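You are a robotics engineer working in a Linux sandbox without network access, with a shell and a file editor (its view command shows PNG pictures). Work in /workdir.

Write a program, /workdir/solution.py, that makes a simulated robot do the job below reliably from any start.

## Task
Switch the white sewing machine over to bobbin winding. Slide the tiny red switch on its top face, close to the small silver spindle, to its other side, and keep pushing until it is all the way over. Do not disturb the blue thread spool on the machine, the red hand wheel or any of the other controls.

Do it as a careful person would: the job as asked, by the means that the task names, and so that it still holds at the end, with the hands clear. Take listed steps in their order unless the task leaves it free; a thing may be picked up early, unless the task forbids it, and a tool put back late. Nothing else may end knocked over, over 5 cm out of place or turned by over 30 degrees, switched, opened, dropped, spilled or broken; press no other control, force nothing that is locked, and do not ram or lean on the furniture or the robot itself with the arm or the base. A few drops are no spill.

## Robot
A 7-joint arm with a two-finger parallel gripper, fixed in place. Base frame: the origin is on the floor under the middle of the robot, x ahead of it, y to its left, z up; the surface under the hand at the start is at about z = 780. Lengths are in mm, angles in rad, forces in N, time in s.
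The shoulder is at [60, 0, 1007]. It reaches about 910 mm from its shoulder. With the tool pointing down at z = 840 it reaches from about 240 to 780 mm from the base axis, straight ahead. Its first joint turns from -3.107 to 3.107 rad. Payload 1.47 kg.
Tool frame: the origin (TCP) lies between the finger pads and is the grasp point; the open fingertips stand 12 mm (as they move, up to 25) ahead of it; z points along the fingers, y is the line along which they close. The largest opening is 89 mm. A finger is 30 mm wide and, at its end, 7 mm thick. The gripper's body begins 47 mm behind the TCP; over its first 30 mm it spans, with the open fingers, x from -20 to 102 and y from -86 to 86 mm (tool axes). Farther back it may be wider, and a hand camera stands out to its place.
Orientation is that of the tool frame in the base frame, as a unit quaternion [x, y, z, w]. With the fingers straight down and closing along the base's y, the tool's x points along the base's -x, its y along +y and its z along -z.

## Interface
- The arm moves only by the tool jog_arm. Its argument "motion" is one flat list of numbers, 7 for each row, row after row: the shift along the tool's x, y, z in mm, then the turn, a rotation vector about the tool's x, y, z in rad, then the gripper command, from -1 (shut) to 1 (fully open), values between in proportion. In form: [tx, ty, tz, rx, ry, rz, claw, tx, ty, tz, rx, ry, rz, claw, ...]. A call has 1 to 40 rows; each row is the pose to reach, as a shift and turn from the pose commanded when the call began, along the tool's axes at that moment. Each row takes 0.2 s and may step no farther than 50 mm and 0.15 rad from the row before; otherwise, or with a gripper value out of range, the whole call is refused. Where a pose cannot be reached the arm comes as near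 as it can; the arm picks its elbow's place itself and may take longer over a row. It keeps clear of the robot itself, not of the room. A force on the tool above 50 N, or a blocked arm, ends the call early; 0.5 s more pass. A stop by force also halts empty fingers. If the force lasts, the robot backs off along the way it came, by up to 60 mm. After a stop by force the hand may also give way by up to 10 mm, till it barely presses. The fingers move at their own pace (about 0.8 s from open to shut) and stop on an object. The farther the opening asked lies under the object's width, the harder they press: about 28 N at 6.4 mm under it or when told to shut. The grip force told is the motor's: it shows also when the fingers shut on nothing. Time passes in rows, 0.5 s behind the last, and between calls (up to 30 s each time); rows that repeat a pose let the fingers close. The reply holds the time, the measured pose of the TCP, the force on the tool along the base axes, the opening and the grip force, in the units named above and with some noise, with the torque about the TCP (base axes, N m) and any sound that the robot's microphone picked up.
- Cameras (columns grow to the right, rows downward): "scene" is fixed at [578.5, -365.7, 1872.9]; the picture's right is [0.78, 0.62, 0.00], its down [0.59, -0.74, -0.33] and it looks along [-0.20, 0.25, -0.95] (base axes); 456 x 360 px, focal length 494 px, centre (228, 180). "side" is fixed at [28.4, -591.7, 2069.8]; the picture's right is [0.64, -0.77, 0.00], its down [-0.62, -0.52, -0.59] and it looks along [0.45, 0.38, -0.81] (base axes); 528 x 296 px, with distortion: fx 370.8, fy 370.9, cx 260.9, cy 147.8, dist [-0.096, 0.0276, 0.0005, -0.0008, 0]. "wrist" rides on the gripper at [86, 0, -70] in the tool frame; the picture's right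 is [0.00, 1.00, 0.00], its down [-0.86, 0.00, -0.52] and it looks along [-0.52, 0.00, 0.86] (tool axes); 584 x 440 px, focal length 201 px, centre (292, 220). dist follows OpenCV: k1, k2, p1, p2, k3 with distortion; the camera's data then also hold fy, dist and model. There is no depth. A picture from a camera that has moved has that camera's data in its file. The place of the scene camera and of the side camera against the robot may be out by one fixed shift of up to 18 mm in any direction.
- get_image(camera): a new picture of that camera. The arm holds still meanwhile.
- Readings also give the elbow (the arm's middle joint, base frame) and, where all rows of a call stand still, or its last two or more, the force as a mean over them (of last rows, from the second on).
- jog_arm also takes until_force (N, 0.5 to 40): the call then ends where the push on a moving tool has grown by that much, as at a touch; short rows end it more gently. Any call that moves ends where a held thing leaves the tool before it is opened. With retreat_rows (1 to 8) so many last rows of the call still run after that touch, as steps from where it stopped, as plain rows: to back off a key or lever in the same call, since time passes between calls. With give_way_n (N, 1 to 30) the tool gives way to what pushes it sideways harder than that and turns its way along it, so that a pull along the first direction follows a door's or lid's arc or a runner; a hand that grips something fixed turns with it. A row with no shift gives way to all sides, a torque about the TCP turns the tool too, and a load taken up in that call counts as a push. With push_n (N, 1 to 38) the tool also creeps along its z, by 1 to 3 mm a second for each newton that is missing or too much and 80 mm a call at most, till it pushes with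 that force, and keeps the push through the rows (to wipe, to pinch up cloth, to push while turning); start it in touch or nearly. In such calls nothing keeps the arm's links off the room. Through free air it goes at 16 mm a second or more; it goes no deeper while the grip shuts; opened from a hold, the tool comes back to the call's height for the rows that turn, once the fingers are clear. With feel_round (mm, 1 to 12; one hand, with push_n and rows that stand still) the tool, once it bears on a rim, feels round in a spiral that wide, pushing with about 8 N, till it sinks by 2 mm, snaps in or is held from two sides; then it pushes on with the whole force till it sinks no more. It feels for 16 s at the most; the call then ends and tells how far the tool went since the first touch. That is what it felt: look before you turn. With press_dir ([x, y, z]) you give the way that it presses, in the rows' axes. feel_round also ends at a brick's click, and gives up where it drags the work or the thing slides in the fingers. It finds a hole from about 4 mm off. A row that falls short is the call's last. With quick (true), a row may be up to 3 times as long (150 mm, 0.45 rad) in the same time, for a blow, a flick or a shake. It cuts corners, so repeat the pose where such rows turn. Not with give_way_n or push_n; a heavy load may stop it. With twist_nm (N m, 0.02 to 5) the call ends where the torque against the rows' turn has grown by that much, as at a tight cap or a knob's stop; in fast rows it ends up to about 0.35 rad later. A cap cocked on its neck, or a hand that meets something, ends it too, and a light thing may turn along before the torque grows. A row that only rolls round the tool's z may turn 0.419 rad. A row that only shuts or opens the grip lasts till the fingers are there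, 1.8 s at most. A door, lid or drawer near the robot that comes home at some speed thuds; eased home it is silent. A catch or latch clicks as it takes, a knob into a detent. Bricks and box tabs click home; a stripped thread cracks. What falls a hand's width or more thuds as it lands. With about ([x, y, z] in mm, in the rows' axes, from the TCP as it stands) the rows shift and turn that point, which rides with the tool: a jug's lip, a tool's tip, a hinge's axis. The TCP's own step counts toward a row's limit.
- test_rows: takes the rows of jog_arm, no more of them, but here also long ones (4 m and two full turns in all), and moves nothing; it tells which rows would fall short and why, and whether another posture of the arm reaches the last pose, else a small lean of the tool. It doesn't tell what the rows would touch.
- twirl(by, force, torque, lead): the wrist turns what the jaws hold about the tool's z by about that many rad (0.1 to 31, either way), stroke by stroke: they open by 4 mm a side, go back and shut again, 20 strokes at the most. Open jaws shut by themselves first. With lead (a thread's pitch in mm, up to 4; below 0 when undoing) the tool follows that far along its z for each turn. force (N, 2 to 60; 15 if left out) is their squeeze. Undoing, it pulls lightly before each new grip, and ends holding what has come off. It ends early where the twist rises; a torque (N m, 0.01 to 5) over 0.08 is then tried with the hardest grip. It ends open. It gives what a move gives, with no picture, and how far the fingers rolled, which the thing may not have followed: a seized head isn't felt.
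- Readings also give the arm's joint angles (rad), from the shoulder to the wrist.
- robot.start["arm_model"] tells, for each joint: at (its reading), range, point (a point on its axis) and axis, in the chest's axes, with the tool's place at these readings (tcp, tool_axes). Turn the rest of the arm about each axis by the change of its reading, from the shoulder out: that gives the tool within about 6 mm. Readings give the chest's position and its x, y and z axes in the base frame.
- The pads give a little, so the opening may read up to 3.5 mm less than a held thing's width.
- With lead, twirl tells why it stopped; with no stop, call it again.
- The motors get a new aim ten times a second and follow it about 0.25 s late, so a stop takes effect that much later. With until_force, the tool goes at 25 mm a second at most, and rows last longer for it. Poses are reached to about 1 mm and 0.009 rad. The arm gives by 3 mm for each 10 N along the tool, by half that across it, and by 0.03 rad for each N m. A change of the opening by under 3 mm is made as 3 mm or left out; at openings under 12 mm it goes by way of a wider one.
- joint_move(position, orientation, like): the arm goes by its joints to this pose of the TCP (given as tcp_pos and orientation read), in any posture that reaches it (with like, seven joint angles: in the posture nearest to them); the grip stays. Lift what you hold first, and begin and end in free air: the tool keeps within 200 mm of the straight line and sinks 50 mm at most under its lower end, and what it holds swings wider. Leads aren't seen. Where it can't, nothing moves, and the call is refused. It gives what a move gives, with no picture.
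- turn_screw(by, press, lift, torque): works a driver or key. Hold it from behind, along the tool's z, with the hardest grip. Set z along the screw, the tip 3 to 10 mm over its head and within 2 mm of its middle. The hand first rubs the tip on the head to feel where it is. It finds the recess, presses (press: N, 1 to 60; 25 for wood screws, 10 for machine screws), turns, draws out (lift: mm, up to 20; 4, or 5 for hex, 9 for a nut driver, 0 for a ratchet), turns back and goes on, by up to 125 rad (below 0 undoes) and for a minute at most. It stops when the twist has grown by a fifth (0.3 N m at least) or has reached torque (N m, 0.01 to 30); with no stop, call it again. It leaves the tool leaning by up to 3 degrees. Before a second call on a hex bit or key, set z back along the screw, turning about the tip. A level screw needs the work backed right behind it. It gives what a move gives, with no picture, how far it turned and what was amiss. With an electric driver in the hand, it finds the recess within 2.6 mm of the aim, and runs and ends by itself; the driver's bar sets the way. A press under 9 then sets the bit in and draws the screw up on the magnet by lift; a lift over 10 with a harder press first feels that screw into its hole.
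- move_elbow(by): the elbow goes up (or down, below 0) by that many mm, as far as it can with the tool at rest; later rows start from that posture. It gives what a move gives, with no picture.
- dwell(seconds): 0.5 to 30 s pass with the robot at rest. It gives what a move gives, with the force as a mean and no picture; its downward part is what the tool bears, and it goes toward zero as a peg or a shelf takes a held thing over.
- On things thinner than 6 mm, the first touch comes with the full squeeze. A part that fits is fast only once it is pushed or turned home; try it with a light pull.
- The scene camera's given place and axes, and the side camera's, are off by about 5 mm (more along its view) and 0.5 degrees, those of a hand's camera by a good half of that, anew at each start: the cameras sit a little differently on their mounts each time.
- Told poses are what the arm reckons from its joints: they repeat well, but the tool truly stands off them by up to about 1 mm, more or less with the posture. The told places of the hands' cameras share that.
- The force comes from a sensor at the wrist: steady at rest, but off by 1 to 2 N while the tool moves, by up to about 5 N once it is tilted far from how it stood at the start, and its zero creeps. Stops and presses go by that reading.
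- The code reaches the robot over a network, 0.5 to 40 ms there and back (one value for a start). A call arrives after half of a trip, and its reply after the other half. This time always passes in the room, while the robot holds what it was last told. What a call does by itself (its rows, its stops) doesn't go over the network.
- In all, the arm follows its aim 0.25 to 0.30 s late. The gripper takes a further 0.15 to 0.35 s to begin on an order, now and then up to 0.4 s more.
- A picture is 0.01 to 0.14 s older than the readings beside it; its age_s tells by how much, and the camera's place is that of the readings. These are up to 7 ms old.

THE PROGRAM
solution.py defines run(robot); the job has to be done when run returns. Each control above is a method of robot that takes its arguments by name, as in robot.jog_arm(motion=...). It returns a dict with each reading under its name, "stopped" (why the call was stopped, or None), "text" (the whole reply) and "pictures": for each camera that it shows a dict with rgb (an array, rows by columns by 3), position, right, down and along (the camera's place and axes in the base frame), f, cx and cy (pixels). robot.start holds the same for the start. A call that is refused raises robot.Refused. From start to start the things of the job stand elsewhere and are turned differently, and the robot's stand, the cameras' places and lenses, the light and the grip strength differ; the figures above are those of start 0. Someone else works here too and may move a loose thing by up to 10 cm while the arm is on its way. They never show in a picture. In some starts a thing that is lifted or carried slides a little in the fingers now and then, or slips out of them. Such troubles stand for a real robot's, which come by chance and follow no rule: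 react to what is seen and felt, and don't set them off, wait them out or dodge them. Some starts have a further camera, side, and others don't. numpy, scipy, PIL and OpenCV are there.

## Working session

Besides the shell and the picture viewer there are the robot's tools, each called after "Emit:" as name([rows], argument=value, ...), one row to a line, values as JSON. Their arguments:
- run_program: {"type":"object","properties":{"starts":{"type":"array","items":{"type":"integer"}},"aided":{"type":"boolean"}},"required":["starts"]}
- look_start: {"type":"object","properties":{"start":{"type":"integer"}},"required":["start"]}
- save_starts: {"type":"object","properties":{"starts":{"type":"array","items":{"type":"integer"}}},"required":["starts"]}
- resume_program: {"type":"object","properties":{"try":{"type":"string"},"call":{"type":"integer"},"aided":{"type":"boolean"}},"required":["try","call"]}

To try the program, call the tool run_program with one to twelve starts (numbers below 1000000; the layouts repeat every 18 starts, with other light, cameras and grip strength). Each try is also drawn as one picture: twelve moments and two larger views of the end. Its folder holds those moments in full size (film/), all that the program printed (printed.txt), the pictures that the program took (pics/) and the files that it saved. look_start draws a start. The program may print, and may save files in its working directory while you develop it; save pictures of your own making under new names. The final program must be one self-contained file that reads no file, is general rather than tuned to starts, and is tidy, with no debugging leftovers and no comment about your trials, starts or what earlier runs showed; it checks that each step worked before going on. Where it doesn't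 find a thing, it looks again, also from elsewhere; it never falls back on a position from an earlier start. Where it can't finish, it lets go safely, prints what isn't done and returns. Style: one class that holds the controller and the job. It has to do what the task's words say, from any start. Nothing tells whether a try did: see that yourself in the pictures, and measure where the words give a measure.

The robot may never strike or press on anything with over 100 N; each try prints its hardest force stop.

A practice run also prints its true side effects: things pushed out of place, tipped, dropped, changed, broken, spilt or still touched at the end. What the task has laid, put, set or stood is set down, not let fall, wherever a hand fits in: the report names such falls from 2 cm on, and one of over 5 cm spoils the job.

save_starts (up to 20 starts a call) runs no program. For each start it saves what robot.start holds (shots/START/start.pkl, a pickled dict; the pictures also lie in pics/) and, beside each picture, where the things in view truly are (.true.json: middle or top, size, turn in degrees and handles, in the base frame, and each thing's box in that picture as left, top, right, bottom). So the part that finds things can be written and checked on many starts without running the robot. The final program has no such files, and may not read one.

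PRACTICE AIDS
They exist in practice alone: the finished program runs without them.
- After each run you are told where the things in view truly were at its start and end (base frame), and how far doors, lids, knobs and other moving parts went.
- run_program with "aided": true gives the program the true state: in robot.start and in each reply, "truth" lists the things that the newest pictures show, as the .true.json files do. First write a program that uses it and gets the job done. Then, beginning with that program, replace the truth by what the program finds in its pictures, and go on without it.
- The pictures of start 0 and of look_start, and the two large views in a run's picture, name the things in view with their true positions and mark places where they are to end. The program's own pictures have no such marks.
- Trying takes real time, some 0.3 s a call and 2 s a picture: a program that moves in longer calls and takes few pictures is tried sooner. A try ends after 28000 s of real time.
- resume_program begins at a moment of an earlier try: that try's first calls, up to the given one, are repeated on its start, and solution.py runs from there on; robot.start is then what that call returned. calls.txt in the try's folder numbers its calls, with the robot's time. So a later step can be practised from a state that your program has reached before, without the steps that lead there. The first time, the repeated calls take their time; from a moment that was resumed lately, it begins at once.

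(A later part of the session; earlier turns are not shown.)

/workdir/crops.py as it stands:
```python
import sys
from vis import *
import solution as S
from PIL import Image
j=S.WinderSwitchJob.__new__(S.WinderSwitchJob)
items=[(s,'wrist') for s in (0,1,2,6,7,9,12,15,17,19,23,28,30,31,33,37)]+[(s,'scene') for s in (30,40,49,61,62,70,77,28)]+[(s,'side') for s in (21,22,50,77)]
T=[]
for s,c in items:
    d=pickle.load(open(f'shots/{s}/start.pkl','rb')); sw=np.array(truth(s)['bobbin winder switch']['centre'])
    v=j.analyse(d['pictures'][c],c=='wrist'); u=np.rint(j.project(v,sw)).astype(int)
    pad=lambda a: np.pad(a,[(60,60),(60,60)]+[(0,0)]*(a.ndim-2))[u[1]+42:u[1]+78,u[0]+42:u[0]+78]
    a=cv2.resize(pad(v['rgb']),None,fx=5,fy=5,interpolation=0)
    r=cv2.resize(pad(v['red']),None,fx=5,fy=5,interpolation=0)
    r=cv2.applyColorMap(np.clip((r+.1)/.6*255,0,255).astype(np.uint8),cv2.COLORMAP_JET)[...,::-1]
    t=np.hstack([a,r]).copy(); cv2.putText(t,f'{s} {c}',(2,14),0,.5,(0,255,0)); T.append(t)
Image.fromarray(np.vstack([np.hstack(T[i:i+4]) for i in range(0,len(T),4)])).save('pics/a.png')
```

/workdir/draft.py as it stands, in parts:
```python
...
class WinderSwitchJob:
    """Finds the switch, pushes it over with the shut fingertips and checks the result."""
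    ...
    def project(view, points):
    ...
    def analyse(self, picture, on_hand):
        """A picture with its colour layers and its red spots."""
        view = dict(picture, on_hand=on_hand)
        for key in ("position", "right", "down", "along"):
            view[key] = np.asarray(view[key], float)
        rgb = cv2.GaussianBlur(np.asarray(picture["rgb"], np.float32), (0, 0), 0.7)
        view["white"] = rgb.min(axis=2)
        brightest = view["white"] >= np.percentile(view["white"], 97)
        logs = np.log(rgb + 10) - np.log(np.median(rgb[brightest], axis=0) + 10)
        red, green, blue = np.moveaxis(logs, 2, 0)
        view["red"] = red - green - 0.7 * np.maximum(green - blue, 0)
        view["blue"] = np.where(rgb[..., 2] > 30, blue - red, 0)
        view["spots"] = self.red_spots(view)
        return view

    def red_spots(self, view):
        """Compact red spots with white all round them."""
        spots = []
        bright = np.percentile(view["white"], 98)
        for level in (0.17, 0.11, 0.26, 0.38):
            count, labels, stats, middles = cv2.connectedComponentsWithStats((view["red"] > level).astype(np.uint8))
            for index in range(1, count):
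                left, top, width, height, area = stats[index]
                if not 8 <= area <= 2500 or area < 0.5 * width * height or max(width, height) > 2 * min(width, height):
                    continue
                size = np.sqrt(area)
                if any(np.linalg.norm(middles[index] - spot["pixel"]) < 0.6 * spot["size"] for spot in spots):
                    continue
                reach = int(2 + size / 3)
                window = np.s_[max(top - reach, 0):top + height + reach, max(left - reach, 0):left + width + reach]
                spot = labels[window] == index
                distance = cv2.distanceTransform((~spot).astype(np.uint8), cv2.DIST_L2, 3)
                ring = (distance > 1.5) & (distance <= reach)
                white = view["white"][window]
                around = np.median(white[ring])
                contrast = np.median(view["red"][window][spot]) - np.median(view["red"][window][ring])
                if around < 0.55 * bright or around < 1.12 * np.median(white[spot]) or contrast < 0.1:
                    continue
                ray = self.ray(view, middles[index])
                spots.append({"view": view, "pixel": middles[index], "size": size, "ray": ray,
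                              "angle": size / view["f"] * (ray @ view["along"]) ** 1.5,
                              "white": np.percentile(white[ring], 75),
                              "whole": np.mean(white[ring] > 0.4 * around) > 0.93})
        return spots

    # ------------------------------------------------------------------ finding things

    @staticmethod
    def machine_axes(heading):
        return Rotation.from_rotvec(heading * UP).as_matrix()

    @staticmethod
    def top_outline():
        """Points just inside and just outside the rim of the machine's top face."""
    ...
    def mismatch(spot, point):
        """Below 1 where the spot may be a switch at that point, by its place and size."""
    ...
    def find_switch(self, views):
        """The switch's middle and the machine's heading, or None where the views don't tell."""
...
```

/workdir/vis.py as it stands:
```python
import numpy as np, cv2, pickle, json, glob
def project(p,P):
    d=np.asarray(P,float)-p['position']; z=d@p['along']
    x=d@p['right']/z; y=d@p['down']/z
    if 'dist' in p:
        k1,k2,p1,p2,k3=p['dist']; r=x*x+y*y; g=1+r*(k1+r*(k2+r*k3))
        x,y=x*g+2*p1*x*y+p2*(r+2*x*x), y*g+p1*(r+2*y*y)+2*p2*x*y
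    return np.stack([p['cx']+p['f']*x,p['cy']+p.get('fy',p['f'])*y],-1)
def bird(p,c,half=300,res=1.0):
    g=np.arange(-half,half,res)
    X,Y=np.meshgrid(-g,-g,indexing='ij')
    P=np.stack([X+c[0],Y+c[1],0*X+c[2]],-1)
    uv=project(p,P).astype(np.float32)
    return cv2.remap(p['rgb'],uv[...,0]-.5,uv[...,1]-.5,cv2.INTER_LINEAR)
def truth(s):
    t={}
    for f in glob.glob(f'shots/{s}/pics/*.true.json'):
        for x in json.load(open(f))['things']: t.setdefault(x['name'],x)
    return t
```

View /workdir/pics/a.png

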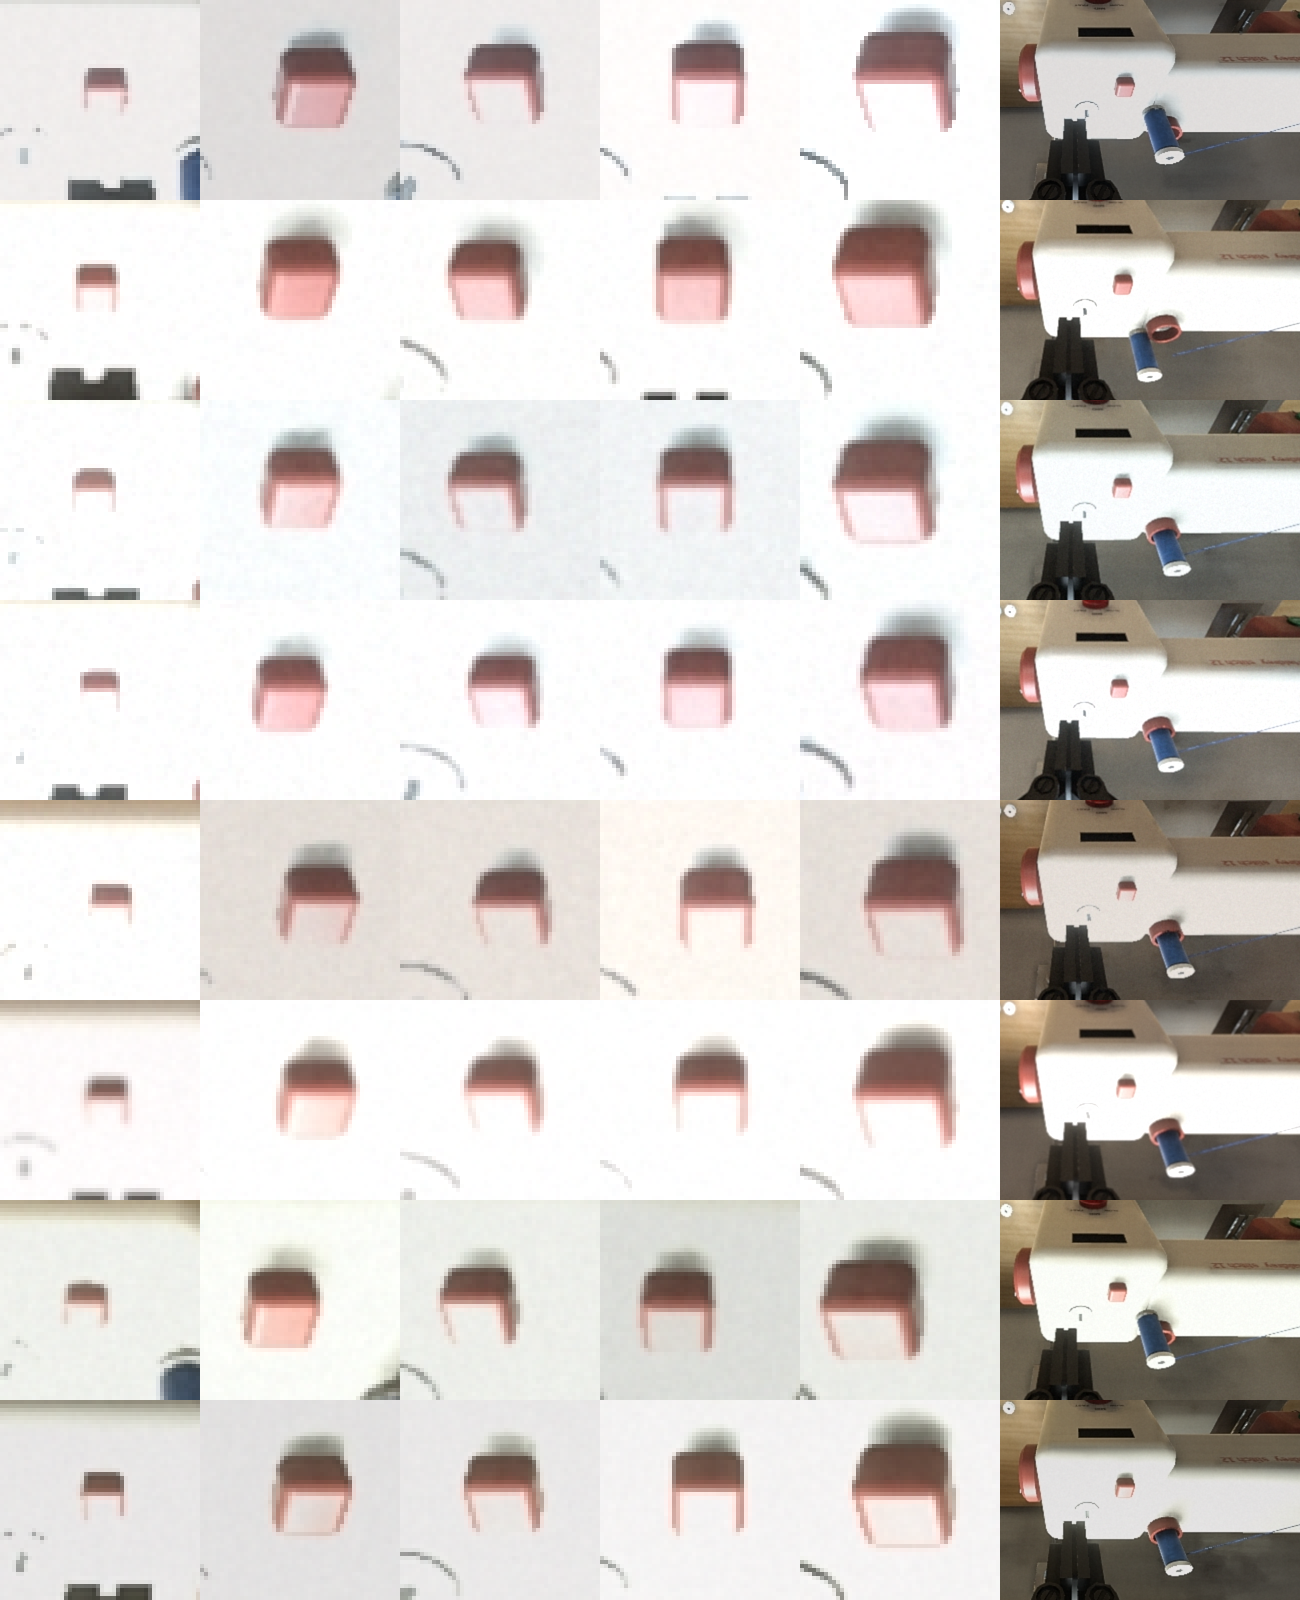

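```bash
cd /workdir; python3 - <<'E'
s=open('draft.py').read()
a=s.index('    def red_spots'); b=s.index('    # ------------------------------------------------------------------ finding things')
s=s[:a]+'''    def red_spots(self, view):
        """Compact red spots with white all round them.

        Glare may leave only the switch's sides red, so a spot is the hull of its red pixels.
        """
        spots = []
        bright = np.percentile(view["white"], 98)
        for level in (0.04, 0.07, 0.11, 0.17, 0.26, 0.38):
            count, labels, stats, _ = cv2.connectedComponentsWithStats((view["red"] > level).astype(np.uint8))
            for index in range(1, count):
                left, top, width, height, area = stats[index]
                if not 9 <= area <= 2500 or max(width, height) > 2.4 * min(width, height):
                    continue
                reach = int(2.5 + np.sqrt(width * height) / 4)
                corner = np.maximum([left - reach, top - reach], 0)
                window = np.s_[corner[1]:top + height + reach, corner[0]:left + width + reach]
                red, white, blob = view["red"][window], view["white"][window], labels[window] == index
                ring = cv2.distanceTransform((~blob).astype(np.uint8), cv2.DIST_L2, 3)
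                ring = (ring > 1.5) & (ring <= reach)
                around, base = np.median(white[ring]), np.median(red[ring])
                contrast = np.percentile(red[blob], 90) - base
                if around < 0.55 * bright or around < 1.12 * np.percentile(white[blob], 15) or contrast < 0.06:
                    continue
                if level - base < 0.1 * contrast or np.percentile(white[ring], 35) < 0.8 * around:
                    continue
                pixels = cv2.findNonZero((blob & (red > base + 0.15 * contrast)).astype(np.uint8))
                hull = cv2.fillConvexPoly(np.zeros(blob.shape, np.uint8), cv2.convexHull(pixels), 1)
                pixel, size = corner + np.argwhere(hull).mean(axis=0)[::-1], np.sqrt(hull.sum())
                if any(np.linalg.norm(pixel - spot["pixel"]) < 0.6 * spot["size"] for spot in spots):
                    continue
                ray = self.ray(view, pixel)
                spots.append({"view": view, "pixel": pixel, "size": size, "ray": ray,
                              "angle": size / view["f"] * (ray @ view["along"]) ** 1.5,
                              "white": np.percentile(white[ring], 75)})
        return spots

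'''+s[b:]
s=s.replace("0.7 * np.maximum(green - blue, 0)","0.5 * np.maximum(green - blue, 0)")
open('draft.py','w').write(s)
E
sed -i 's/import solution as S/import draft as S/' ev.py crops.py
cat > ev.py <<'E'
import sys,time
from vis import *
import draft as S
j=S.WinderSwitchJob.__new__(S.WinderSwitchJob)
st={c:[] for c in ('scene','side','wrist')}; G=[];B=[];res={}
for s in sorted(int(x.split('/')[1]) for x in glob.glob('shots/*')):
    d=pickle.load(open(f'shots/{s}/start.pkl','rb')); sw=np.array(truth(s)['bobbin winder switch']['centre'])
    V={c:j.analyse(p,c=='wrist') for c,p in d['pictures'].items()}
    for c,v in V.items():
        m=[(j.mismatch(p,sw),p) for p in v['spots']]
        m=min(m,key=lambda x:x[0]) if m else None
        st[c].append((s,len(v['spots']),None if m is None or m[0]>1 else m[1]['angle']*np.linalg.norm(sw-v['position'])))
    for cams in (('scene','side','wrist'),('scene','wrist')):
        j.dbg=[]
        r=j.find_switch([V[c] for c in cams if c in V])
        res.setdefault(cams,[]).append((s,None if r is None else (np.linalg.norm(r[0]-sw),np.degrees(r[1]))))
        G+=[(round(x[0]/x[1],2),s) for x in j.dbg if np.linalg.norm(x[2]-sw)<30]; B+=[(round(x[0]/x[1],2),s,np.round(x[2]-sw).tolist()) for x in j.dbg if np.linalg.norm(x[2]-sw)>=45]
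for c,l in st.items():
    z=[x[2] for x in l if x[2]]
    print(c,'spots',np.mean([x[1] for x in l]).round(1),max(x[1] for x in l),'size',np.percentile(z,[0,5,50,95,100]).round(1),'missed',[x[0] for x in l if x[2] is None])
for c,l in res.items():
    ok=np.array([x[1] for x in l if x[1] and x[1][0]<45])
    print(c,'none',[x[0] for x in l if x[1] is None],'wrong',[(x[0],np.round(x[1]).tolist()) for x in l if x[1] and (x[1][0]>=45 or abs(x[1][1])>6)],'err',np.percentile(ok[:,0],[50,95,100]).round(1),'yaw',ok[:,1].min().round(1),ok[:,1].max().round(1))
print('good',[(float(a),b) for a,b in sorted(G)[:14]]); print('bad',[(float(a),b,c) for a,b,c in sorted(B)[-8:]])
E
time python3 ev.py
```

```text
scene spots 3.5 8 size [14.3 17.2 18.5 19.5 19.9] missed [61]
side spots 3.6 8 size [16.3 17.1 18.7 20.1 22.1] missed []
wrist spots 2.8 9 size [12.1 12.4 16.2 18.6 19.2] missed [0, 10, 13, 21, 22, 24, 25, 27, 29, 30, 33, 34, 41, 53, 54, 58, 59, 61, 67, 69]
('scene', 'side', 'wrist') none [] wrong [(61, [68.0, -3.0])] err [ 9.1 19.6 23.5] yaw -2.5 0.0
('scene', 'wrist') none [0, 10, 13, 21, 24, 25, 29, 30, 33, 34, 41, 53, 54, 58, 59, 67, 69] wrong [(22, [92.0, 171.0]), (27, [58.0, -3.0]), (61, [611.0, 175.0])] err [ 8.9 19.1 35.6] yaw -1.5 0.0
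good [(0.42, 1), (0.44, 72), (0.44, 72), (0.45, 39), (0.45, 43), (0.46, 14), (0.46, 14), (0.46, 16), (0.47, 3), (0.47, 5), (0.47, 8), (0.47, 16), (0.47, 32), (0.47, 52)]
bad [(0.31, 72, [5.0, -17.0, -72.0]), (0.33, 70, [35.0, 50.0, -21.0]), (0.33, 75, [-12.0, -44.0, -52.0]), (0.34, 51, [34.0, 25.0, 22.0]), (0.35, 11, [28.0, 31.0, -23.0]), (0.36, 3, [-10.0, -51.0, 78.0]), (0.38, 6, [-19.0, -3.0, -49.0]), (0.38, 64, [46.0, 1.0, -29.0])]
real	0m22.328s
user	0m22.334s
sys	0m0.680s
```

```bash
cd /workdir; cat > ev2.py <<'E'
from vis import *
import draft as S, time
from scipy.optimize import least_squares
from itertools import product
j=S.WinderSwitchJob.__new__(S.WinderSwitchJob)
def cover(pix,grid,soft=0.7):
    h=cv2.convexHull(pix.astype(np.float32),returnPoints=False).ravel(); h=pix[h]
    e=np.roll(h,-1,0)-h; n=np.stack([-e[:,1],e[:,0]],1)/np.linalg.norm(e,axis=1)[:,None]
    d=(grid@n.T-(h*n).sum(1)).min(1)
    return 0.5+0.5*np.tanh(d/(2*soft))
def fit(views,p0,heading,w=8,t=6.5,h=7):
    A=j.machine_axes(heading)
    top=np.array([(x*t,y*t,h) for x,y in product((-1,1),repeat=2)])@A.T
    body=np.vstack([top,np.array([(x*w,y*w,z) for x,y,z in product((-1,1),(-1,1),(-h+1,h-1.5))])@A.T])
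    data=[]
    for v in views:
        u=np.rint(j.project(v,p0)).astype(int); r=int(20*v['f']/((p0-v['position'])@v['along']))
        g=np.stack(np.meshgrid(np.arange(u[0]-r,u[0]+r+1),np.arange(u[1]-r,u[1]+r+1)),-1).reshape(-1,2)
        data.append((v,g,v['red'][g[:,1],g[:,0]]))
    def res(p):
        out=[]
        for v,g,y in data:
            X=np.stack([np.ones(len(g)),cover(j.project(v,p+body),g),cover(j.project(v,p+top),g)],1)
            out.append(X@np.linalg.lstsq(X,y,rcond=None)[0]-y)
        return np.concatenate(out)
    r=least_squares(lambda d:res(p0+d),np.zeros(3))
    return p0+r.x, 1-2*r.cost/sum(((y-y.mean())**2).sum() for _,_,y in data)
np.set_printoptions(precision=1,suppress=True)
for s in (1,2,12,13,28,33,37,49):
    sw=np.array(truth(s)['bobbin winder switch']['centre']); sw[0]=round(sw[0],-1)-.5
    V=[j.analyse(pickle.load(open(f'runs/006_start{s}/v{k}.pkl','rb'))['pictures']['wrist'],True) for k in range(1,6)]
    o=[]
    for idx in ((1,2),(1,2,3),(0,4)):
        j.dbg=[]
        r=j.find_switch([V[i] for i in idx])
        if r is None: o.append('None'); continue
        p,q=fit([V[i] for i in idx],r[0],r[1])
        o.append(f'{r[0]-sw} {np.degrees(r[1]):.1f} {max(x[0]/x[1] for x in j.dbg):.2f} fit {p-sw} {q:.2f}')
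    print(s,' | '.join(o))
E
time python3 ev2.py
```

```text
1 [-4.2  2.1  0.9] 0.0 0.65 fit [-1.7  2.1 -0.2] 0.81 | [-4.3  2.1  0.9] 0.0 0.65 fit [-1.3  2.  -0.8] 0.81 | [-7.2  2.7  2.3] -0.5 0.58 fit [ 17.8  -4.3 -20.4] 0.89
2 [-5.8 -1.6  0.5] 0.0 0.61 fit [-3.4 -1.7 -1.1] 0.84 | [-5.8 -1.6  0.4] 0.0 0.61 fit [-2.7 -1.6 -1.9] 0.86 | [-5.7 -1.8 -1. ] -0.5 0.60 fit [ 11.5  -6.9 -16.1] 0.93
12 [-4.7 -1.7  2.8] 0.5 0.62 fit [-2.5 -1.7  2.1] 0.81 | [-4.8 -1.6  2.7] 0.5 0.62 fit [-1.9 -1.5  1.2] 0.82 | [-7.6 -1.3  2.8] 0.0 0.54 fit [ 15.9  -7.4 -16.5] 0.91
13 [ 4.5 -0.6 -7.4] 0.0 0.63 fit [ 7.2 -0.8 -8.3] 0.81 | [ 4.5 -0.6 -7.4] 0.0 0.62 fit [ 7.9 -0.7 -9.1] 0.83 | None
28 [-0.9  3.7  2.7] 0.0 0.65 fit [1.5 3.5 2.1] 0.81 | [-1.   3.6  2.6] 0.0 0.65 fit [2.  3.4 1.4] 0.82 | [-6.7  4.2  6. ] -0.5 0.54 fit [ 17.1  -1.  -13. ] 0.92
33 [-5.   2.8  2.3] -0.5 0.69 fit [-2.3  2.2  2.5] 0.76 | [-5.2  2.7  2. ] -1.0 0.70 fit [-1.9  2.   1.8] 0.76 | [-8.7  3.5  6. ] -0.5 0.60 fit [ 17.1  -3.5 -16.6] 0.91
37 [ 0.  -4.6  3. ] -0.5 0.65 fit [ 2.2 -4.9  2.4] 0.79 | [ 0.  -4.6  2.9] -1.0 0.65 fit [ 2.8 -4.9  1.8] 0.81 | [-2.8 -4.1  4.4] -0.5 0.57 fit [ 21.7 -11.9 -16.7] 0.90
49 [-4.7  1.5  2.9] 0.0 0.63 fit [-2.3  1.6  2.3] 0.78 | [-4.8  1.5  2.8] 0.0 0.63 fit [-1.9  1.5  1.6] 0.79 | [-8.7  2.4  5.8] 0.5 0.53 fit [ 13.2  -3.2 -13.3] 0.87
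real	0m4.131s
user	0m4.222s
sys	0m0.166s
```

```bash
cd /workdir; cat > solution.py <<'E'
"""Slide the bobbin winder switch of a sewing machine over to winding.

Lengths are in mm, angles in rad, forces in N. The machine's axes have their origin in
the middle of the switch: x points to the machine's back, y to its needle end, z up.
The switch slides along -y, towards the hand wheel.
"""
from itertools import combinations, product

import cv2
import numpy as np
from scipy.spatial.transform import Rotation

UP = np.array([0.0, 0.0, 1.0])

# The machine, in its own axes.
TOP_Z = -7.0
TOP_BLOCKS = ((-30.0, 100.0, -79.0, 40.0), (-13.0, 85.0, 20.0, 265.0))  # x from, x to, y from, y to
SWITCH_APPARENT_SIZE = 17.5
SWITCH_TRAVEL = 18.0
SPOOL_RADIUS = 12.0
SPOOL_HEIGHT = 54.0

# The shut hand, in the tool's axes.
SHUT = -1.0
TIP_EDGE = np.array([15.0, 0.0, 24.6])  # the lowest edge of the fingertips when the hand leans
TIP_MARK = np.array([15.0, 0.0, 22.0])  # where the fingers end in the hand camera's picture
HAND_SECTIONS = ((25, 15, 13), (10, 15, 13), (-5, 15, 13), (-20, 20, 17), (-33, 20, 22), (-47, 20, 48))  # z, half x, half y
CONTACT_Y = 21.0  # from the fingers' middle to the switch's middle when they touch

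# The way of working, in the machine's axes.
LOOK_LEAN = 0.26
STANDOFF = (-110.0, 0.0, 160.0)
LOOKS = ((-45.0, -50.0, 105.0), (-45.0, 50.0, 105.0), (-45.0, 0.0, 105.0))
MORE_LOOKS = ((-75.0, -90.0, 115.0), (-75.0, 90.0, 115.0))
STANCES = ((0.26, -14.0), (0.26, -19.0), (0.45, -13.0), (0.7, -8.0))  # lean, x of the tip edge
LANDING_Y = 28.0
HOVER = 72.0
GLIDE = 2.5
PUSH_FORCES = (10.0, 16.0, 24.0, 32.0, 39.0)


class Failure(Exception):
    """A step that did not work."""


class WinderSwitchJob:
    """Finds the switch, pushes it over with the shut fingertips and checks the result."""

    def __init__(self, robot):
        self.robot = robot
        self.state = robot.start
        self.camera_shift = np.zeros(2)
        self.switch = None
        self.heading = 0.0
        self.spool = None
        self.lowered = False

    # ------------------------------------------------------------------ moving

    @property
    def position(self):
        return np.array(self.state["tcp_pos"], float)

    @property
    def rotation(self):
        return Rotation.from_quat(self.state["orientation"])

    @property
    def machine(self):
        return Rotation.from_rotvec(self.heading * UP)

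    def place(self, offset):
        """A point in the machine's axes, in the base frame."""
        return self.switch + self.machine.apply(offset)

    @staticmethod
    def leaning(lean):
        """The tool's turn in the machine's axes: fingers down, the wrist leaning to the front."""
        return Rotation.from_rotvec([0.0, np.pi - lean, 0.0])

    def row_to(self, position, rotation):
        back = self.rotation.inv()
        return np.concatenate([back.apply(position - self.position), (back * rotation).as_rotvec(), [SHUT]])

    def move(self, position, rotation=None, step=25.0, until_force=None):
        """Go straight to a pose with the fingers shut; true if a touch ended the move."""
        goal = self.row_to(position, self.rotation if rotation is None else rotation)
        count = int(np.clip(np.ceil(max(np.linalg.norm(goal[:3]) / step, np.linalg.norm(goal[3:6]) / 0.1)), 1, 39))
        shares = np.append(np.arange(1, count + 1) / count, 1.0)
        rows = np.column_stack([np.outer(shares, goal[:6]), np.full(len(shares), SHUT)])
        options = {} if until_force is None else {"until_force": until_force}
        self.state = self.robot.jog_arm(motion=rows.ravel().tolist(), **options)
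        if self.state["stopped"] and until_force is None:
            raise Failure(f"the arm was stopped on its way ({self.state['stopped']})")
        return bool(self.state["stopped"])

    def shift(self, offset, **options):
        return self.move(self.position + self.machine.apply(offset), **options)

    def shut_fingers(self):
        for _ in range(3):
            self.move(self.position)
            if self.state["finger_gap"] < 3:
                return
        raise Failure("the fingers do not shut")

    def go_to_standoff(self):
        """Go to a place high in front of the switch, with the elbow up and the wrist off its limits."""
        position, rotation = self.place(STANDOFF), self.machine * self.leaning(LOOK_LEAN)
        bearing = float(np.arctan2(position[1], position[0]))
        roll = float((bearing - self.heading) % (2 * np.pi) - np.pi)
        try:
            self.state = self.robot.joint_move(position=position.tolist(), orientation=rotation.as_quat().tolist(),
                                               like=[bearing, 0.0, 0.0, 1.2, 0.0, 1.5, roll])
        except self.robot.Refused:
            self.move(position, rotation)
        if self.state["stopped"] or np.linalg.norm(self.position - position) > 80:
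            raise Failure("the arm did not get to the machine")

    def rise(self):
        """Take the fingertips off the switch and straight up from the machine."""
        if self.lowered:
            if self.machine.inv().apply(self.position - self.switch)[1] < LANDING_Y - 5:
                self.shift([0.0, 5.0, 0.0], step=2.5)
            self.shift([0.0, 0.0, HOVER - self.tip_height()], step=12.0)
            self.lowered = False

    def tip_height(self):
        return (self.position + self.rotation.apply(TIP_EDGE) - self.switch)[2] - TOP_Z

    # ------------------------------------------------------------------ cameras

    @staticmethod
    def project(view, points):
        offset = np.asarray(points, float) - view["position"]
        depth = np.maximum(offset @ view["along"], 1e-3)
        x, y = offset @ view["right"] / depth, offset @ view["down"] / depth
        if view.get("dist") is not None:
            k1, k2, p1, p2, k3 = view["dist"][:5]
            r2 = np.minimum(x * x + y * y, 2.0)
            gain = 1 + r2 * (k1 + r2 * (k2 + r2 * k3))
            x, y = (x * gain + 2 * p1 * x * y + p2 * (r2 + 2 * x * x),
                    y * gain + 2 * p2 * x * y + p1 * (r2 + 2 * y * y))
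        return np.stack([view["cx"] + view["f"] * x - 0.5,
                         view["cy"] + view.get("fy", view["f"]) * y - 0.5], -1)

    @staticmethod
    def ray(view, pixel):
        xy = np.array([(pixel[0] + 0.5 - view["cx"]) / view["f"],
                       (pixel[1] + 0.5 - view["cy"]) / view.get("fy", view["f"])])
        if view.get("dist") is not None:
            xy = cv2.undistortPoints(xy.reshape(1, 1, 2), np.eye(3), np.asarray(view["dist"], float)).ravel()
        direction = view["along"] + xy[0] * view["right"] + xy[1] * view["down"]
        return direction / np.linalg.norm(direction)

    def sample(self, view, layer, points, outside):
        """A picture layer's values where the points appear."""
        pixels = np.rint(np.clip(self.project(view, points), -1, 1e5)).astype(int)
        height, width = layer.shape
        cols, rows = pixels[..., 0], pixels[..., 1]
        inside = (cols >= 0) & (cols < width) & (rows >= 0) & (rows < height)
        return np.where(inside, layer[rows.clip(0, height - 1), cols.clip(0, width - 1)], outside)

    def look(self, camera="wrist"):
        self.state = self.robot.get_image(camera=camera)
        return self.analyse(self.state["pictures"][camera], camera == "wrist")

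    def analyse(self, picture, on_hand):
        """A picture with its colour layers and its red spots."""
        view = dict(picture, on_hand=on_hand)
        for key in ("position", "right", "down", "along"):
            view[key] = np.array(view[key], float)
        if on_hand:
            view["position"] += self.camera_shift @ [view["right"], view["down"]]
        rgb = cv2.GaussianBlur(np.asarray(picture["rgb"], np.float32), (0, 0), 0.7)
        view["white"] = rgb.min(axis=2)
        brightest = view["white"] >= np.percentile(view["white"], 97)
        balanced = np.log(rgb + 10) - np.log(np.median(rgb[brightest], axis=0) + 10)
        red, green, blue = np.moveaxis(balanced, 2, 0)
        view["red"] = red - green - 0.5 * np.maximum(green - blue, 0)
        view["blue"] = (blue - red > 0.3) & (rgb[..., 2] > 35)
        view["spots"] = self.red_spots(view)
        return view

    def red_spots(self, view):
        """Compact red spots with white all round them.

        Glare may leave only the switch's sides red, so a spot is the hull of its red pixels.
        """
        spots = []
        bright = np.percentile(view["white"], 98)
        for level in (0.04, 0.07, 0.11, 0.17, 0.26, 0.38):
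            count, labels, stats, _ = cv2.connectedComponentsWithStats((view["red"] > level).astype(np.uint8))
            for index in range(1, count):
                left, top, width, height, area = stats[index]
                if not 9 <= area <= 2500 or max(width, height) > 2.4 * min(width, height):
                    continue
                reach = int(2.5 + np.sqrt(width * height) / 4)
                corner = np.maximum([left - reach, top - reach], 0)
                window = np.s_[corner[1]:top + height + reach, corner[0]:left + width + reach]
                red, white, blob = view["red"][window], view["white"][window], labels[window] == index
                distance = cv2.distanceTransform((~blob).astype(np.uint8), cv2.DIST_L2, 3)
                ring = (distance > 1.5) & (distance <= reach)
                around, base = np.median(white[ring]), np.median(red[ring])
                contrast = np.percentile(red[blob], 90) - base
                if around < 0.55 * bright or around < 1.12 * np.percentile(white[blob], 15) or contrast < 0.06:
                    continue
                if level - base < 0.1 * contrast or np.percentile(white[ring], 35) < 0.8 * around:
                    continue
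                pixels = cv2.findNonZero((blob & (red > base + 0.15 * contrast)).astype(np.uint8))
                hull = cv2.fillConvexPoly(np.zeros(blob.shape, np.uint8), cv2.convexHull(pixels), 1)
                pixel, size = corner + np.argwhere(hull).mean(axis=0)[::-1], np.sqrt(hull.sum())
                if any(np.linalg.norm(pixel - spot["pixel"]) < 0.6 * spot["size"] for spot in spots):
                    continue
                ray = self.ray(view, pixel)
                spots.append({"view": view, "pixel": pixel, "size": size, "ray": ray,
                              "angle": size / view["f"] * (ray @ view["along"]) ** 1.5,
                              "white": np.percentile(white[ring], 75)})
        return spots

    def calibrate_hand_camera(self, views):
        """Correct the camera's place by where it sees the fingertips; true if it sees them.

        The fingers are what stays dark in all the views. The last view is from the present pose.
        """
        last = views[-1]
        mark = self.position + self.rotation.apply(TIP_MARK)
        expected = self.project(last, mark)
        left, top = np.rint(expected).astype(int) - (50, 30)
        still = np.max([view["white"][top:top + 80, left:left + 100] for view in views], axis=0)
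        dark = still < np.mean(np.percentile(still, [5, 90]))
        count, labels, stats, _ = cv2.connectedComponentsWithStats(dark.astype(np.uint8))
        if count < 2:
            return False
        fingers = labels == 1 + np.argmax(stats[1:, cv2.CC_STAT_AREA])
        end = int(np.argmax(fingers.sum(axis=1) >= 8))
        tips = fingers[end + 3:end + 14]
        scale = (mark - last["position"]) @ last["along"] / last["f"]
        if not 2 < end < 60 or not 8 < tips.sum(axis=1).mean() * scale < 18:
            return False
        seen = np.array([left + np.nonzero(tips)[1].mean(), top + end - 0.5])
        correction = (expected - seen) * scale
        self.camera_shift += correction
        for view in views:
            view["position"] += correction @ [view["right"], view["down"]]
        print("DBG calib", self.camera_shift.round(1))
        return True

    # ------------------------------------------------------------------ finding things

    @staticmethod
    def intersect(spots):
        """The point nearest to the spots' rays; those of the hand camera count most."""
        matrix, vector = np.zeros((3, 3)), np.zeros(3)
        for spot in spots:
            across = (np.eye(3) - np.outer(spot["ray"], spot["ray"])) * (1.0 if spot["view"]["on_hand"] else 0.1)
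            matrix += across
            vector += across @ spot["view"]["position"]
        return np.linalg.solve(matrix, vector)

    @staticmethod
    def mismatch(spot, point):
        """Below 1 where the spot may be a switch at that point, by its place and its size."""
        offset = point - spot["view"]["position"]
        distance = offset @ spot["ray"]
        if distance < 50:
            return np.inf
        allowed = 0.03 * distance if spot["view"]["on_hand"] else 45.0
        return max(np.linalg.norm(offset - distance * spot["ray"]) / allowed,
                   abs(np.log(spot["angle"] * distance / SWITCH_APPARENT_SIZE)) / 0.45)

    def candidates(self, views):
        """Points where two views or more agree on a red spot of the switch's size, with those spots."""
        found = {}
        for first, second in combinations(views, 2):
            for pair in product(first["spots"], second["spots"]):
                if abs(pair[0]["ray"] @ pair[1]["ray"]) > np.cos(0.18):
                    continue
                point = self.intersect(pair)
                if max(self.mismatch(spot, point) for spot in pair) > 1:
                    continue
                nearest = [min(view["spots"], key=lambda spot: self.mismatch(spot, point))
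                           for view in views if view["spots"]]
                spots = [spot for spot in nearest if self.mismatch(spot, point) <= 1]
                found[tuple(map(id, spots))] = (self.intersect(spots), spots)
        return list(found.values())

    @staticmethod
    def top_rims():
        """Points just inside and just outside the rim of the machine's top face."""
        x, y = np.meshgrid(np.arange(-50.0, 121.0, 3.0), np.arange(-100.0, 286.0, 3.0))
        inset = np.max([np.minimum(np.minimum(x - x0, x1 - x), np.minimum(y - y0, y1 - y))
                        for x0, x1, y0, y1 in TOP_BLOCKS], axis=0)
        points = np.stack([x, y, np.full_like(x, TOP_Z - 3)], -1)
        return points[(inset > 1) & (inset < 16)][::3], points[(inset < -1) & (inset > -16)][::3]

    def outline_fit(self, point, spots, headings):
        """For each heading, how well a white top face round the point explains the spots' pictures."""
        turns = Rotation.from_rotvec(np.outer(headings, UP)).as_matrix()
        inner, outer = (np.einsum("hij,nj->hni", turns, rim) for rim in self.top_rims())
        total = np.zeros(len(headings))
        for spot in spots:
            view = spot["view"]
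            anchor = view["position"] + spot["ray"] * ((point - view["position"]) @ spot["ray"])
            layer = np.minimum(view["white"] / spot["white"], 1.0) ** 2
            total += self.sample(view, layer, anchor + inner, 0.5).mean(axis=1)
            total -= self.sample(view, layer, anchor + outer, 0.5).mean(axis=1)
        return total

    def find_switch(self, views):
        """Set the switch's place and the machine's heading; false where the views don't tell them."""
        best = 0.0
        for point, spots in self.candidates(views):
            headings = np.radians(np.arange(-180.0, 180.0, 3.0))
            headings = headings[np.argmax(self.outline_fit(point, spots, headings))] + np.radians(np.arange(-3, 3.1, 0.5))
            fits = self.outline_fit(point, spots, headings)
            if fits.max() > max(0.39 * len(spots), best):
                best, self.switch, self.heading = fits.max(), point, headings[np.argmax(fits)]
                print("DBG find", point.round(1), np.degrees(self.heading).round(1), len(spots), (best / len(spots)).round(2))
        return best > 0

    def follow_switch(self, views):
        """Set the switch's place after a push; false where the views don't tell it."""
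        near = [(len(spots), point) for point, spots in self.candidates(views)
                if np.linalg.norm(point - self.switch) < 1.7 * SWITCH_TRAVEL]
        if near:
            self.switch = max(near, key=lambda item: item[0])[1]
        return bool(near)

    def find_spool(self, views):
        """Set the place where the blue spool stands on the machine; false where none is seen."""
        cells = np.array(list(product(np.arange(-32.0, 106.0, 2.0), np.arange(-80.0, 266.0, 2.0), [TOP_Z])))
        feet = self.place(cells)
        body = [(radius * np.cos(angle), radius * np.sin(angle), height) for radius, angle, height
                in product((4.0, 9.0), np.arange(6) * np.pi / 3, (20.0, 28.0, 36.0))]
        blueness = sum(self.sample(view, view["blue"], feet[:, None] + body, False).mean(axis=1) for view in views)
        self.spool = feet[blueness > 0.95 * blueness.max()].mean(axis=0) if blueness.max() > 1.2 else None
        print("DBG spool", None if self.spool is None else (self.spool - self.switch).round(1), blueness.max().round(2))
        return self.spool is not None

    def survey(self, views):
        """Find the switch from afar, looking again from other places while it isn't found."""
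        home = self.position
        ahead = -1.0 if home[1] > 0 else 1.0
        swings = [0.0, 0.4, -0.35, 0.8]
        while not self.find_switch(views):
            if not swings:
                raise Failure("the switch was not found")
            self.move(Rotation.from_rotvec(ahead * swings.pop(0) * UP).apply(home))
            views = views + [self.look(camera) for camera in self.robot.start["pictures"]]

    def inspect(self, find):
        """Find the switch, by the given means, and the spool with the hand camera from close by."""
        views, found = [], False
        for offsets in (LOOKS, MORE_LOOKS):
            for position in self.place(offsets):
                self.move(position, self.machine * self.leaning(LOOK_LEAN))
                views.append(self.look())
            found = self.calibrate_hand_camera(views) and find(views)
            if found and self.find_spool(views):
                break
        return found

    def locate(self):
        """Find the switch from afar, go there and measure its place from close by."""
        views = [self.analyse(picture, camera == "wrist") for camera, picture in self.robot.start["pictures"].items()]
        for _ in range(3):
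            self.survey(views)
            expected = self.switch
            self.go_to_standoff()
            if self.inspect(self.find_switch) and np.linalg.norm(self.switch - expected) < 45:
                return
            self.move(self.place(STANDOFF))
            views = [self.look(camera) for camera in self.robot.start["pictures"]]
        raise Failure("the switch was not found from close by")

    # ------------------------------------------------------------------ pushing

    def stance_pose(self, stance, y, height):
        """The tool's pose with its tip edge at that y and that height over the top face."""
        lean, x = stance
        rotation = self.machine * self.leaning(lean)
        return self.place([x, y, TOP_Z + height]) - rotation.apply(TIP_EDGE), rotation

    def spool_clearance(self, stance):
        """How far the hand stays from the spool as it comes down and pushes."""
        if self.spool is None:
            return np.inf
        hand = np.array([(a * half_x, b * half_y, z) for z, half_x, half_y in HAND_SECTIONS
                         for a, b in product(np.linspace(-1, 1, 7), repeat=2)])
        way = [(LANDING_Y, height) for height in np.arange(0.0, HOVER, 5.0)]
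        way += [(y, height) for y in np.arange(CONTACT_Y - SWITCH_TRAVEL - 5, LANDING_Y, 4.0)
                for height in np.arange(0.0, HOVER, 10.0)]
        poses = [self.stance_pose(stance, y, height) for y, height in way]
        points = np.vstack([position + rotation.apply(hand) for position, rotation in poses]) - self.spool
        beside = np.linalg.norm(points[:, :2], axis=1) - SPOOL_RADIUS
        return np.maximum(beside, points[:, 2] - SPOOL_HEIGHT).min()

    def in_reach(self, stance):
        way = ((LANDING_Y, HOVER), (LANDING_Y, 0.0), (-5.0, 0.0), (0.0, HOVER))
        rows = [self.row_to(*self.stance_pose(stance, y, height)) for y, height in way]
        return "every row is in reach" in self.robot.test_rows(motion=np.ravel(rows).tolist())["text"]

    def choose_stance(self):
        """The most upright way to hold the hand that is in reach and well clear of the spool."""
        options = [(min(self.spool_clearance(stance), 12.0), stance) for stance in STANCES if self.in_reach(stance)]
        if not options:
            raise Failure("the switch is out of reach")
        clearance, stance = max(options, key=lambda option: option[0])
        print("DBG stance", stance, [round(float(self.spool_clearance(s)), 1) for s in STANCES], len(options))
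        if clearance < 3:
            raise Failure("the thread spool stands in the way")
        return stance

    def land(self, stance):
        """Feel for the top face beside the switch and stay just over it; true if it is where expected."""
        position, rotation = self.stance_pose(stance, LANDING_Y, HOVER)
        self.move(position, rotation)
        if np.linalg.norm(self.position - position) > 4:
            return False
        self.lowered = True
        touched = (self.move(*self.stance_pose(stance, LANDING_Y, 20.0), step=5.0, until_force=4.0)
                   or self.move(*self.stance_pose(stance, LANDING_Y, -12.0), step=1.2, until_force=4.0))
        height = self.tip_height()
        print("DBG land", touched, round(height, 1), self.state["tcp_pos"], self.state["force"])
        if not touched or abs(height) > 8.5:
            return False
        self.shift([0.0, 0.0, GLIDE], step=2.5)
        return True

    def push(self, remaining):
        """Push on, harder each time, till the switch has gone its way and goes no farther; true if so."""
        stop_y = CONTACT_Y - remaining
        y = LANDING_Y
        for force in PUSH_FORCES:
            before = y
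            stopped = self.shift([0.0, stop_y - 14.0 - y, 0.0], step=1.2, until_force=force)
            y = self.machine.inv().apply(self.position - self.switch)[1]
            print("DBG push", force, stopped, round(y, 1), self.state["tcp_pos"], self.state["force"], "click" in self.state["text"])
            if not stopped:
                return False
            if y < stop_y + 4 and before - y < 1.2:
                return True
        return y < stop_y + 4

    def slide_switch(self):
        """Push the switch over, and again while a look afterwards shows that it isn't all the way."""
        origin, travel = self.switch, 0.0
        for _ in range(3):
            at_stop = self.land(self.choose_stance()) and self.push(max(SWITCH_TRAVEL - travel, 0.0))
            self.rise()
            if not self.inspect(self.follow_switch):
                raise Failure("the switch was not seen after the push")
            travel = self.machine.inv().apply(origin - self.switch)[1]
            print("DBG moved", (self.switch - origin).round(1))
            if at_stop and travel > SWITCH_TRAVEL - 1.5:
                return travel
        raise Failure(f"the switch went {travel:.0f} mm and was not felt to be at its far stop")

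    def withdraw(self):
        self.rise()
        if self.switch is not None and np.linalg.norm(self.position - self.switch) < 190:
            self.move(self.place(STANDOFF))

    def run(self):
        troubles = (Failure, self.robot.Refused)
        try:
            self.shut_fingers()
            self.locate()
            travel = self.slide_switch()
            print(f"Done: the bobbin winder switch went {travel:.1f} mm and stands at its far stop.")
        except troubles as trouble:
            print(f"Not done: the bobbin winder switch is not known to be over, because {trouble}.")
        try:
            self.withdraw()
        except troubles as trouble:
            print(f"Not done: the hand is not clear of the machine, because {trouble}.")


def run(robot):
    WinderSwitchJob(robot).run()
E
cat > ev3.py <<'E'
from vis import *
import solution as S
class R: start=None
np.set_printoptions(precision=1,suppress=True)
for s in (1,2,12,13,28,33,37,49):
    t=truth(s); sw=np.array(t['bobbin winder switch']['centre']); sw[0]=round(sw[0],-1)-.5
    j=S.WinderSwitchJob(R)
    O=[pickle.load(open(f'runs/006_start{s}/v{k}.pkl','rb')) for k in (2,3,4)]
    V=[j.analyse(o['pictures']['wrist'],True) for o in O]; j.state=O[-1]
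    j.calibrate_hand_camera(V); j.find_switch(V); j.find_spool(V)
    print('==',s,j.switch-sw,np.array(t['machine thread spool']['centre'])-sw,[round(float(j.spool_clearance(x)),1) for x in S.STANCES])
E
time python3 ev3.py
```

```text
Traceback (most recent call last):
  File "/workdir/ev3.py", line 10, in <module>
    j.calibrate_hand_camera(V); j.find_switch(V); j.find_spool(V)
    ~~~~~~~~~~~~~~~~~~~~~~~^^^
  File "/workdir/solution.py", line 227, in calibrate_hand_camera
    mark = self.position + self.rotation.apply(TIP_MARK)
           ^^^^^^^^^^^^^
  File "/workdir/solution.py", line 62, in position
    return np.array(self.state["tcp_pos"], float)
                    ~~~~~~~~~~^^^^^^^^^^^
KeyError: 'tcp_pos'

real	0m0.571s
user	0m0.627s
sys	0m0.061s
```

```bash
cd /workdir; python3 - <<'E'
import pickle
o=pickle.load(open('runs/006_start1/v4.pkl','rb')); print({k:v for k,v in o.items() if k not in('pictures','truth')}); print({k:v for k,v in o['pictures']['wrist'].items() if k!='rgb'})
s=open('solution.py').read()
s=s.replace('''        self.state = self.robot.get_image(camera=camera)
        return self.analyse(self.state["pictures"][camera], camera == "wrist")''','''        return self.analyse(self.robot.get_image(camera=camera)["pictures"][camera], camera == "wrist")''')
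open('solution.py','w').write(s)
s=open('ev3.py').read()
s=s.replace("j.state=O[-1]","j.state=state(O[-1]['pictures']['wrist'])")
s=s.replace("class R:","""from scipy.spatial.transform import Rotation as Rot
def state(p):
    a=np.arctan2(.5167,.8562); C=np.array([[0,1,0],[-np.cos(a),0,-np.sin(a)],[-np.sin(a),0,np.cos(a)]]).T
    r=Rot.from_matrix(np.array([p['right'],p['down'],p['along']]).T@C.T)
    return {'tcp_pos':p['position']-r.apply([86.4,0,-69.7]),'orientation':r.as_quat()}
class R:""")
open('ev3.py','w').write(s)
E
time python3 ev3.py
```

```text
{'stopped': None, 'text': 'taken', 'taken': ''}
{'position': array([ 428.5, -309.2, 1183.7]), 'right': array([-0.0019,  1.    ,  0.003 ]), 'down': array([ 0.6996, -0.0008,  0.7146]), 'along': array([ 0.7146,  0.0034, -0.6996]), 'f': 200.9, 'cx': 292.0, 'cy': 220.0, 'age_s': 0.02}
DBG calib [-1.7  2.8]
DBG find [ 547.2 -307.7 1059.9] 0.0 3 0.65
DBG spool [30. 36. -7.] 2.47
== 1 [-2.3  0.3  2.9] [42.5 40.  20. ] [2.9, 7.9, 3.8, 2.8]
DBG calib [1.6 3.4]
DBG find [ 546.1 -258.  1059.9] 0.0 3 0.61
DBG spool [87.3 35.6 -7. ] 2.0
== 2 [-3.4  0.   2.9] [86.5 36.  20. ] [60.2, 65.2, 61.1, 60.1]
DBG calib [0.7 1.1]
DBG find [ 545.5 -359.  1060.5] 0.5 3 0.62
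DBG spool [63.8 56.9 -7. ] 2.06
== 12 [-4.  -1.   3.5] [66.5 58.  20. ] [39.5, 44.3, 40.4, 39.4]
DBG calib [1.7 1.7]
DBG find [ 605.2 -306.9 1050.9] 0.0 3 0.62
DBG spool [61.2 56.  -7. ] 2.28
== 13 [ 5.7  1.1 -6.1] [66.5 58.  20. ] [36.5, 41.3, 37.4, 36.4]
DBG calib [-2.9 -1.2]
DBG find [ 547.7 -357.3 1058.7] 0.0 3 0.65
DBG spool [68.7 59.3 -7. ] 2.06
== 28 [-1.8  0.7  1.7] [66.5 58.  20. ] [44.7, 49.4, 45.5, 44.5]
DBG calib [-1.8  0.5]
DBG find [ 544.7 -357.1 1059.4] -1.0 3 0.7
DBG spool [72.4 59.7 -7. ] 1.89
== 33 [-4.8  0.9  2.4] [66.5 58.  20. ] [47.7, 52.5, 48.6, 47.6]
DBG calib [ 3.4 -2.3]
DBG find [ 547.9 -309.2 1058.3] -1.0 3 0.65
DBG spool [34.8 37.4 -7. ] 2.0
== 37 [-1.6 -1.2  1.3] [42.5 40.  20. ] [7.1, 12.1, 8.0, 7.0]
DBG calib [-1.3  1.7]
DBG find [ 595.9 -307.8 1061. ] 0.0 3 0.63
DBG spool [67.8 58.4 -7. ] 2.0
== 49 [-3.6  0.2  4. ] [66.5 58.  20. ] [43.5, 48.3, 44.4, 43.4]
real	0m2.466s
user	0m2.447s
sys	0m0.279s
```

```bash
cd /workdir; python3 - <<'E'
s=open('solution.py').read()
s=s.replace("in product((4.0, 9.0), np.arange(6) * np.pi / 3, (20.0, 28.0, 36.0))]","in product((10.0,), np.arange(8) * np.pi / 4, (9.0, 18.0, 27.0, 36.0, 43.0))]")
s=s.replace("blueness.max() > 1.2","blueness.max() > 1.0")
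s=s.replace('''        self.shift([0.0, 0.0, GLIDE], step=2.5)
        return True
''','''        self.shift([0.0, 0.0, GLIDE], step=2.5)
        self.shift([-SIGHT_SLOPE * height, 0.0, 0.0], step=2.5)
        return True
''')
s=s.replace('''CONTACT_Y = 21.0''','''SIGHT_SLOPE = 1.3  # run over fall of the camera's line to the fingertips, along which its place stays unsure
CONTACT_Y = 21.0''')
open('solution.py','w').write(s)
E
time python3 ev3.py | grep -v -e calib -e find
```

```text
DBG spool [43.5 40.  -7. ] 1.92
== 1 [-2.3  0.3  2.9] [42.5 40.  20. ] [16.4, 21.4, 17.3, 16.3]
DBG spool [89.4 36.3 -7. ] 1.48
== 2 [-3.4  0.   2.9] [86.5 36.  20. ] [62.3, 67.3, 63.2, 62.2]
DBG spool [69.5 58.6 -7. ] 1.68
== 12 [-4.  -1.   3.5] [66.5 58.  20. ] [45.5, 50.3, 46.3, 45.4]
DBG spool [69. 58. -7.] 1.6
== 13 [ 5.7  1.1 -6.1] [66.5 58.  20. ] [44.5, 49.3, 45.4, 44.4]
DBG spool [70.5 59.8 -7. ] 1.45
== 28 [-1.8  0.7  1.7] [66.5 58.  20. ] [46.5, 51.2, 47.4, 46.4]
DBG spool [73.1 59.7 -7. ] 1.2
== 33 [-4.8  0.9  2.4] [66.5 58.  20. ] [48.3, 53.1, 49.2, 48.2]
DBG spool [40.4 38.2 -7. ] 1.48
== 37 [-1.6 -1.2  1.3] [42.5 40.  20. ] [12.6, 17.6, 13.5, 12.5]
DBG spool [70.5 58.5 -7. ] 1.3
== 49 [-3.6  0.2  4. ] [66.5 58.  20. ] [46.1, 50.9, 47.0, 46.0]
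real	0m2.547s
user	0m2.524s
sys	0m0.299s
```

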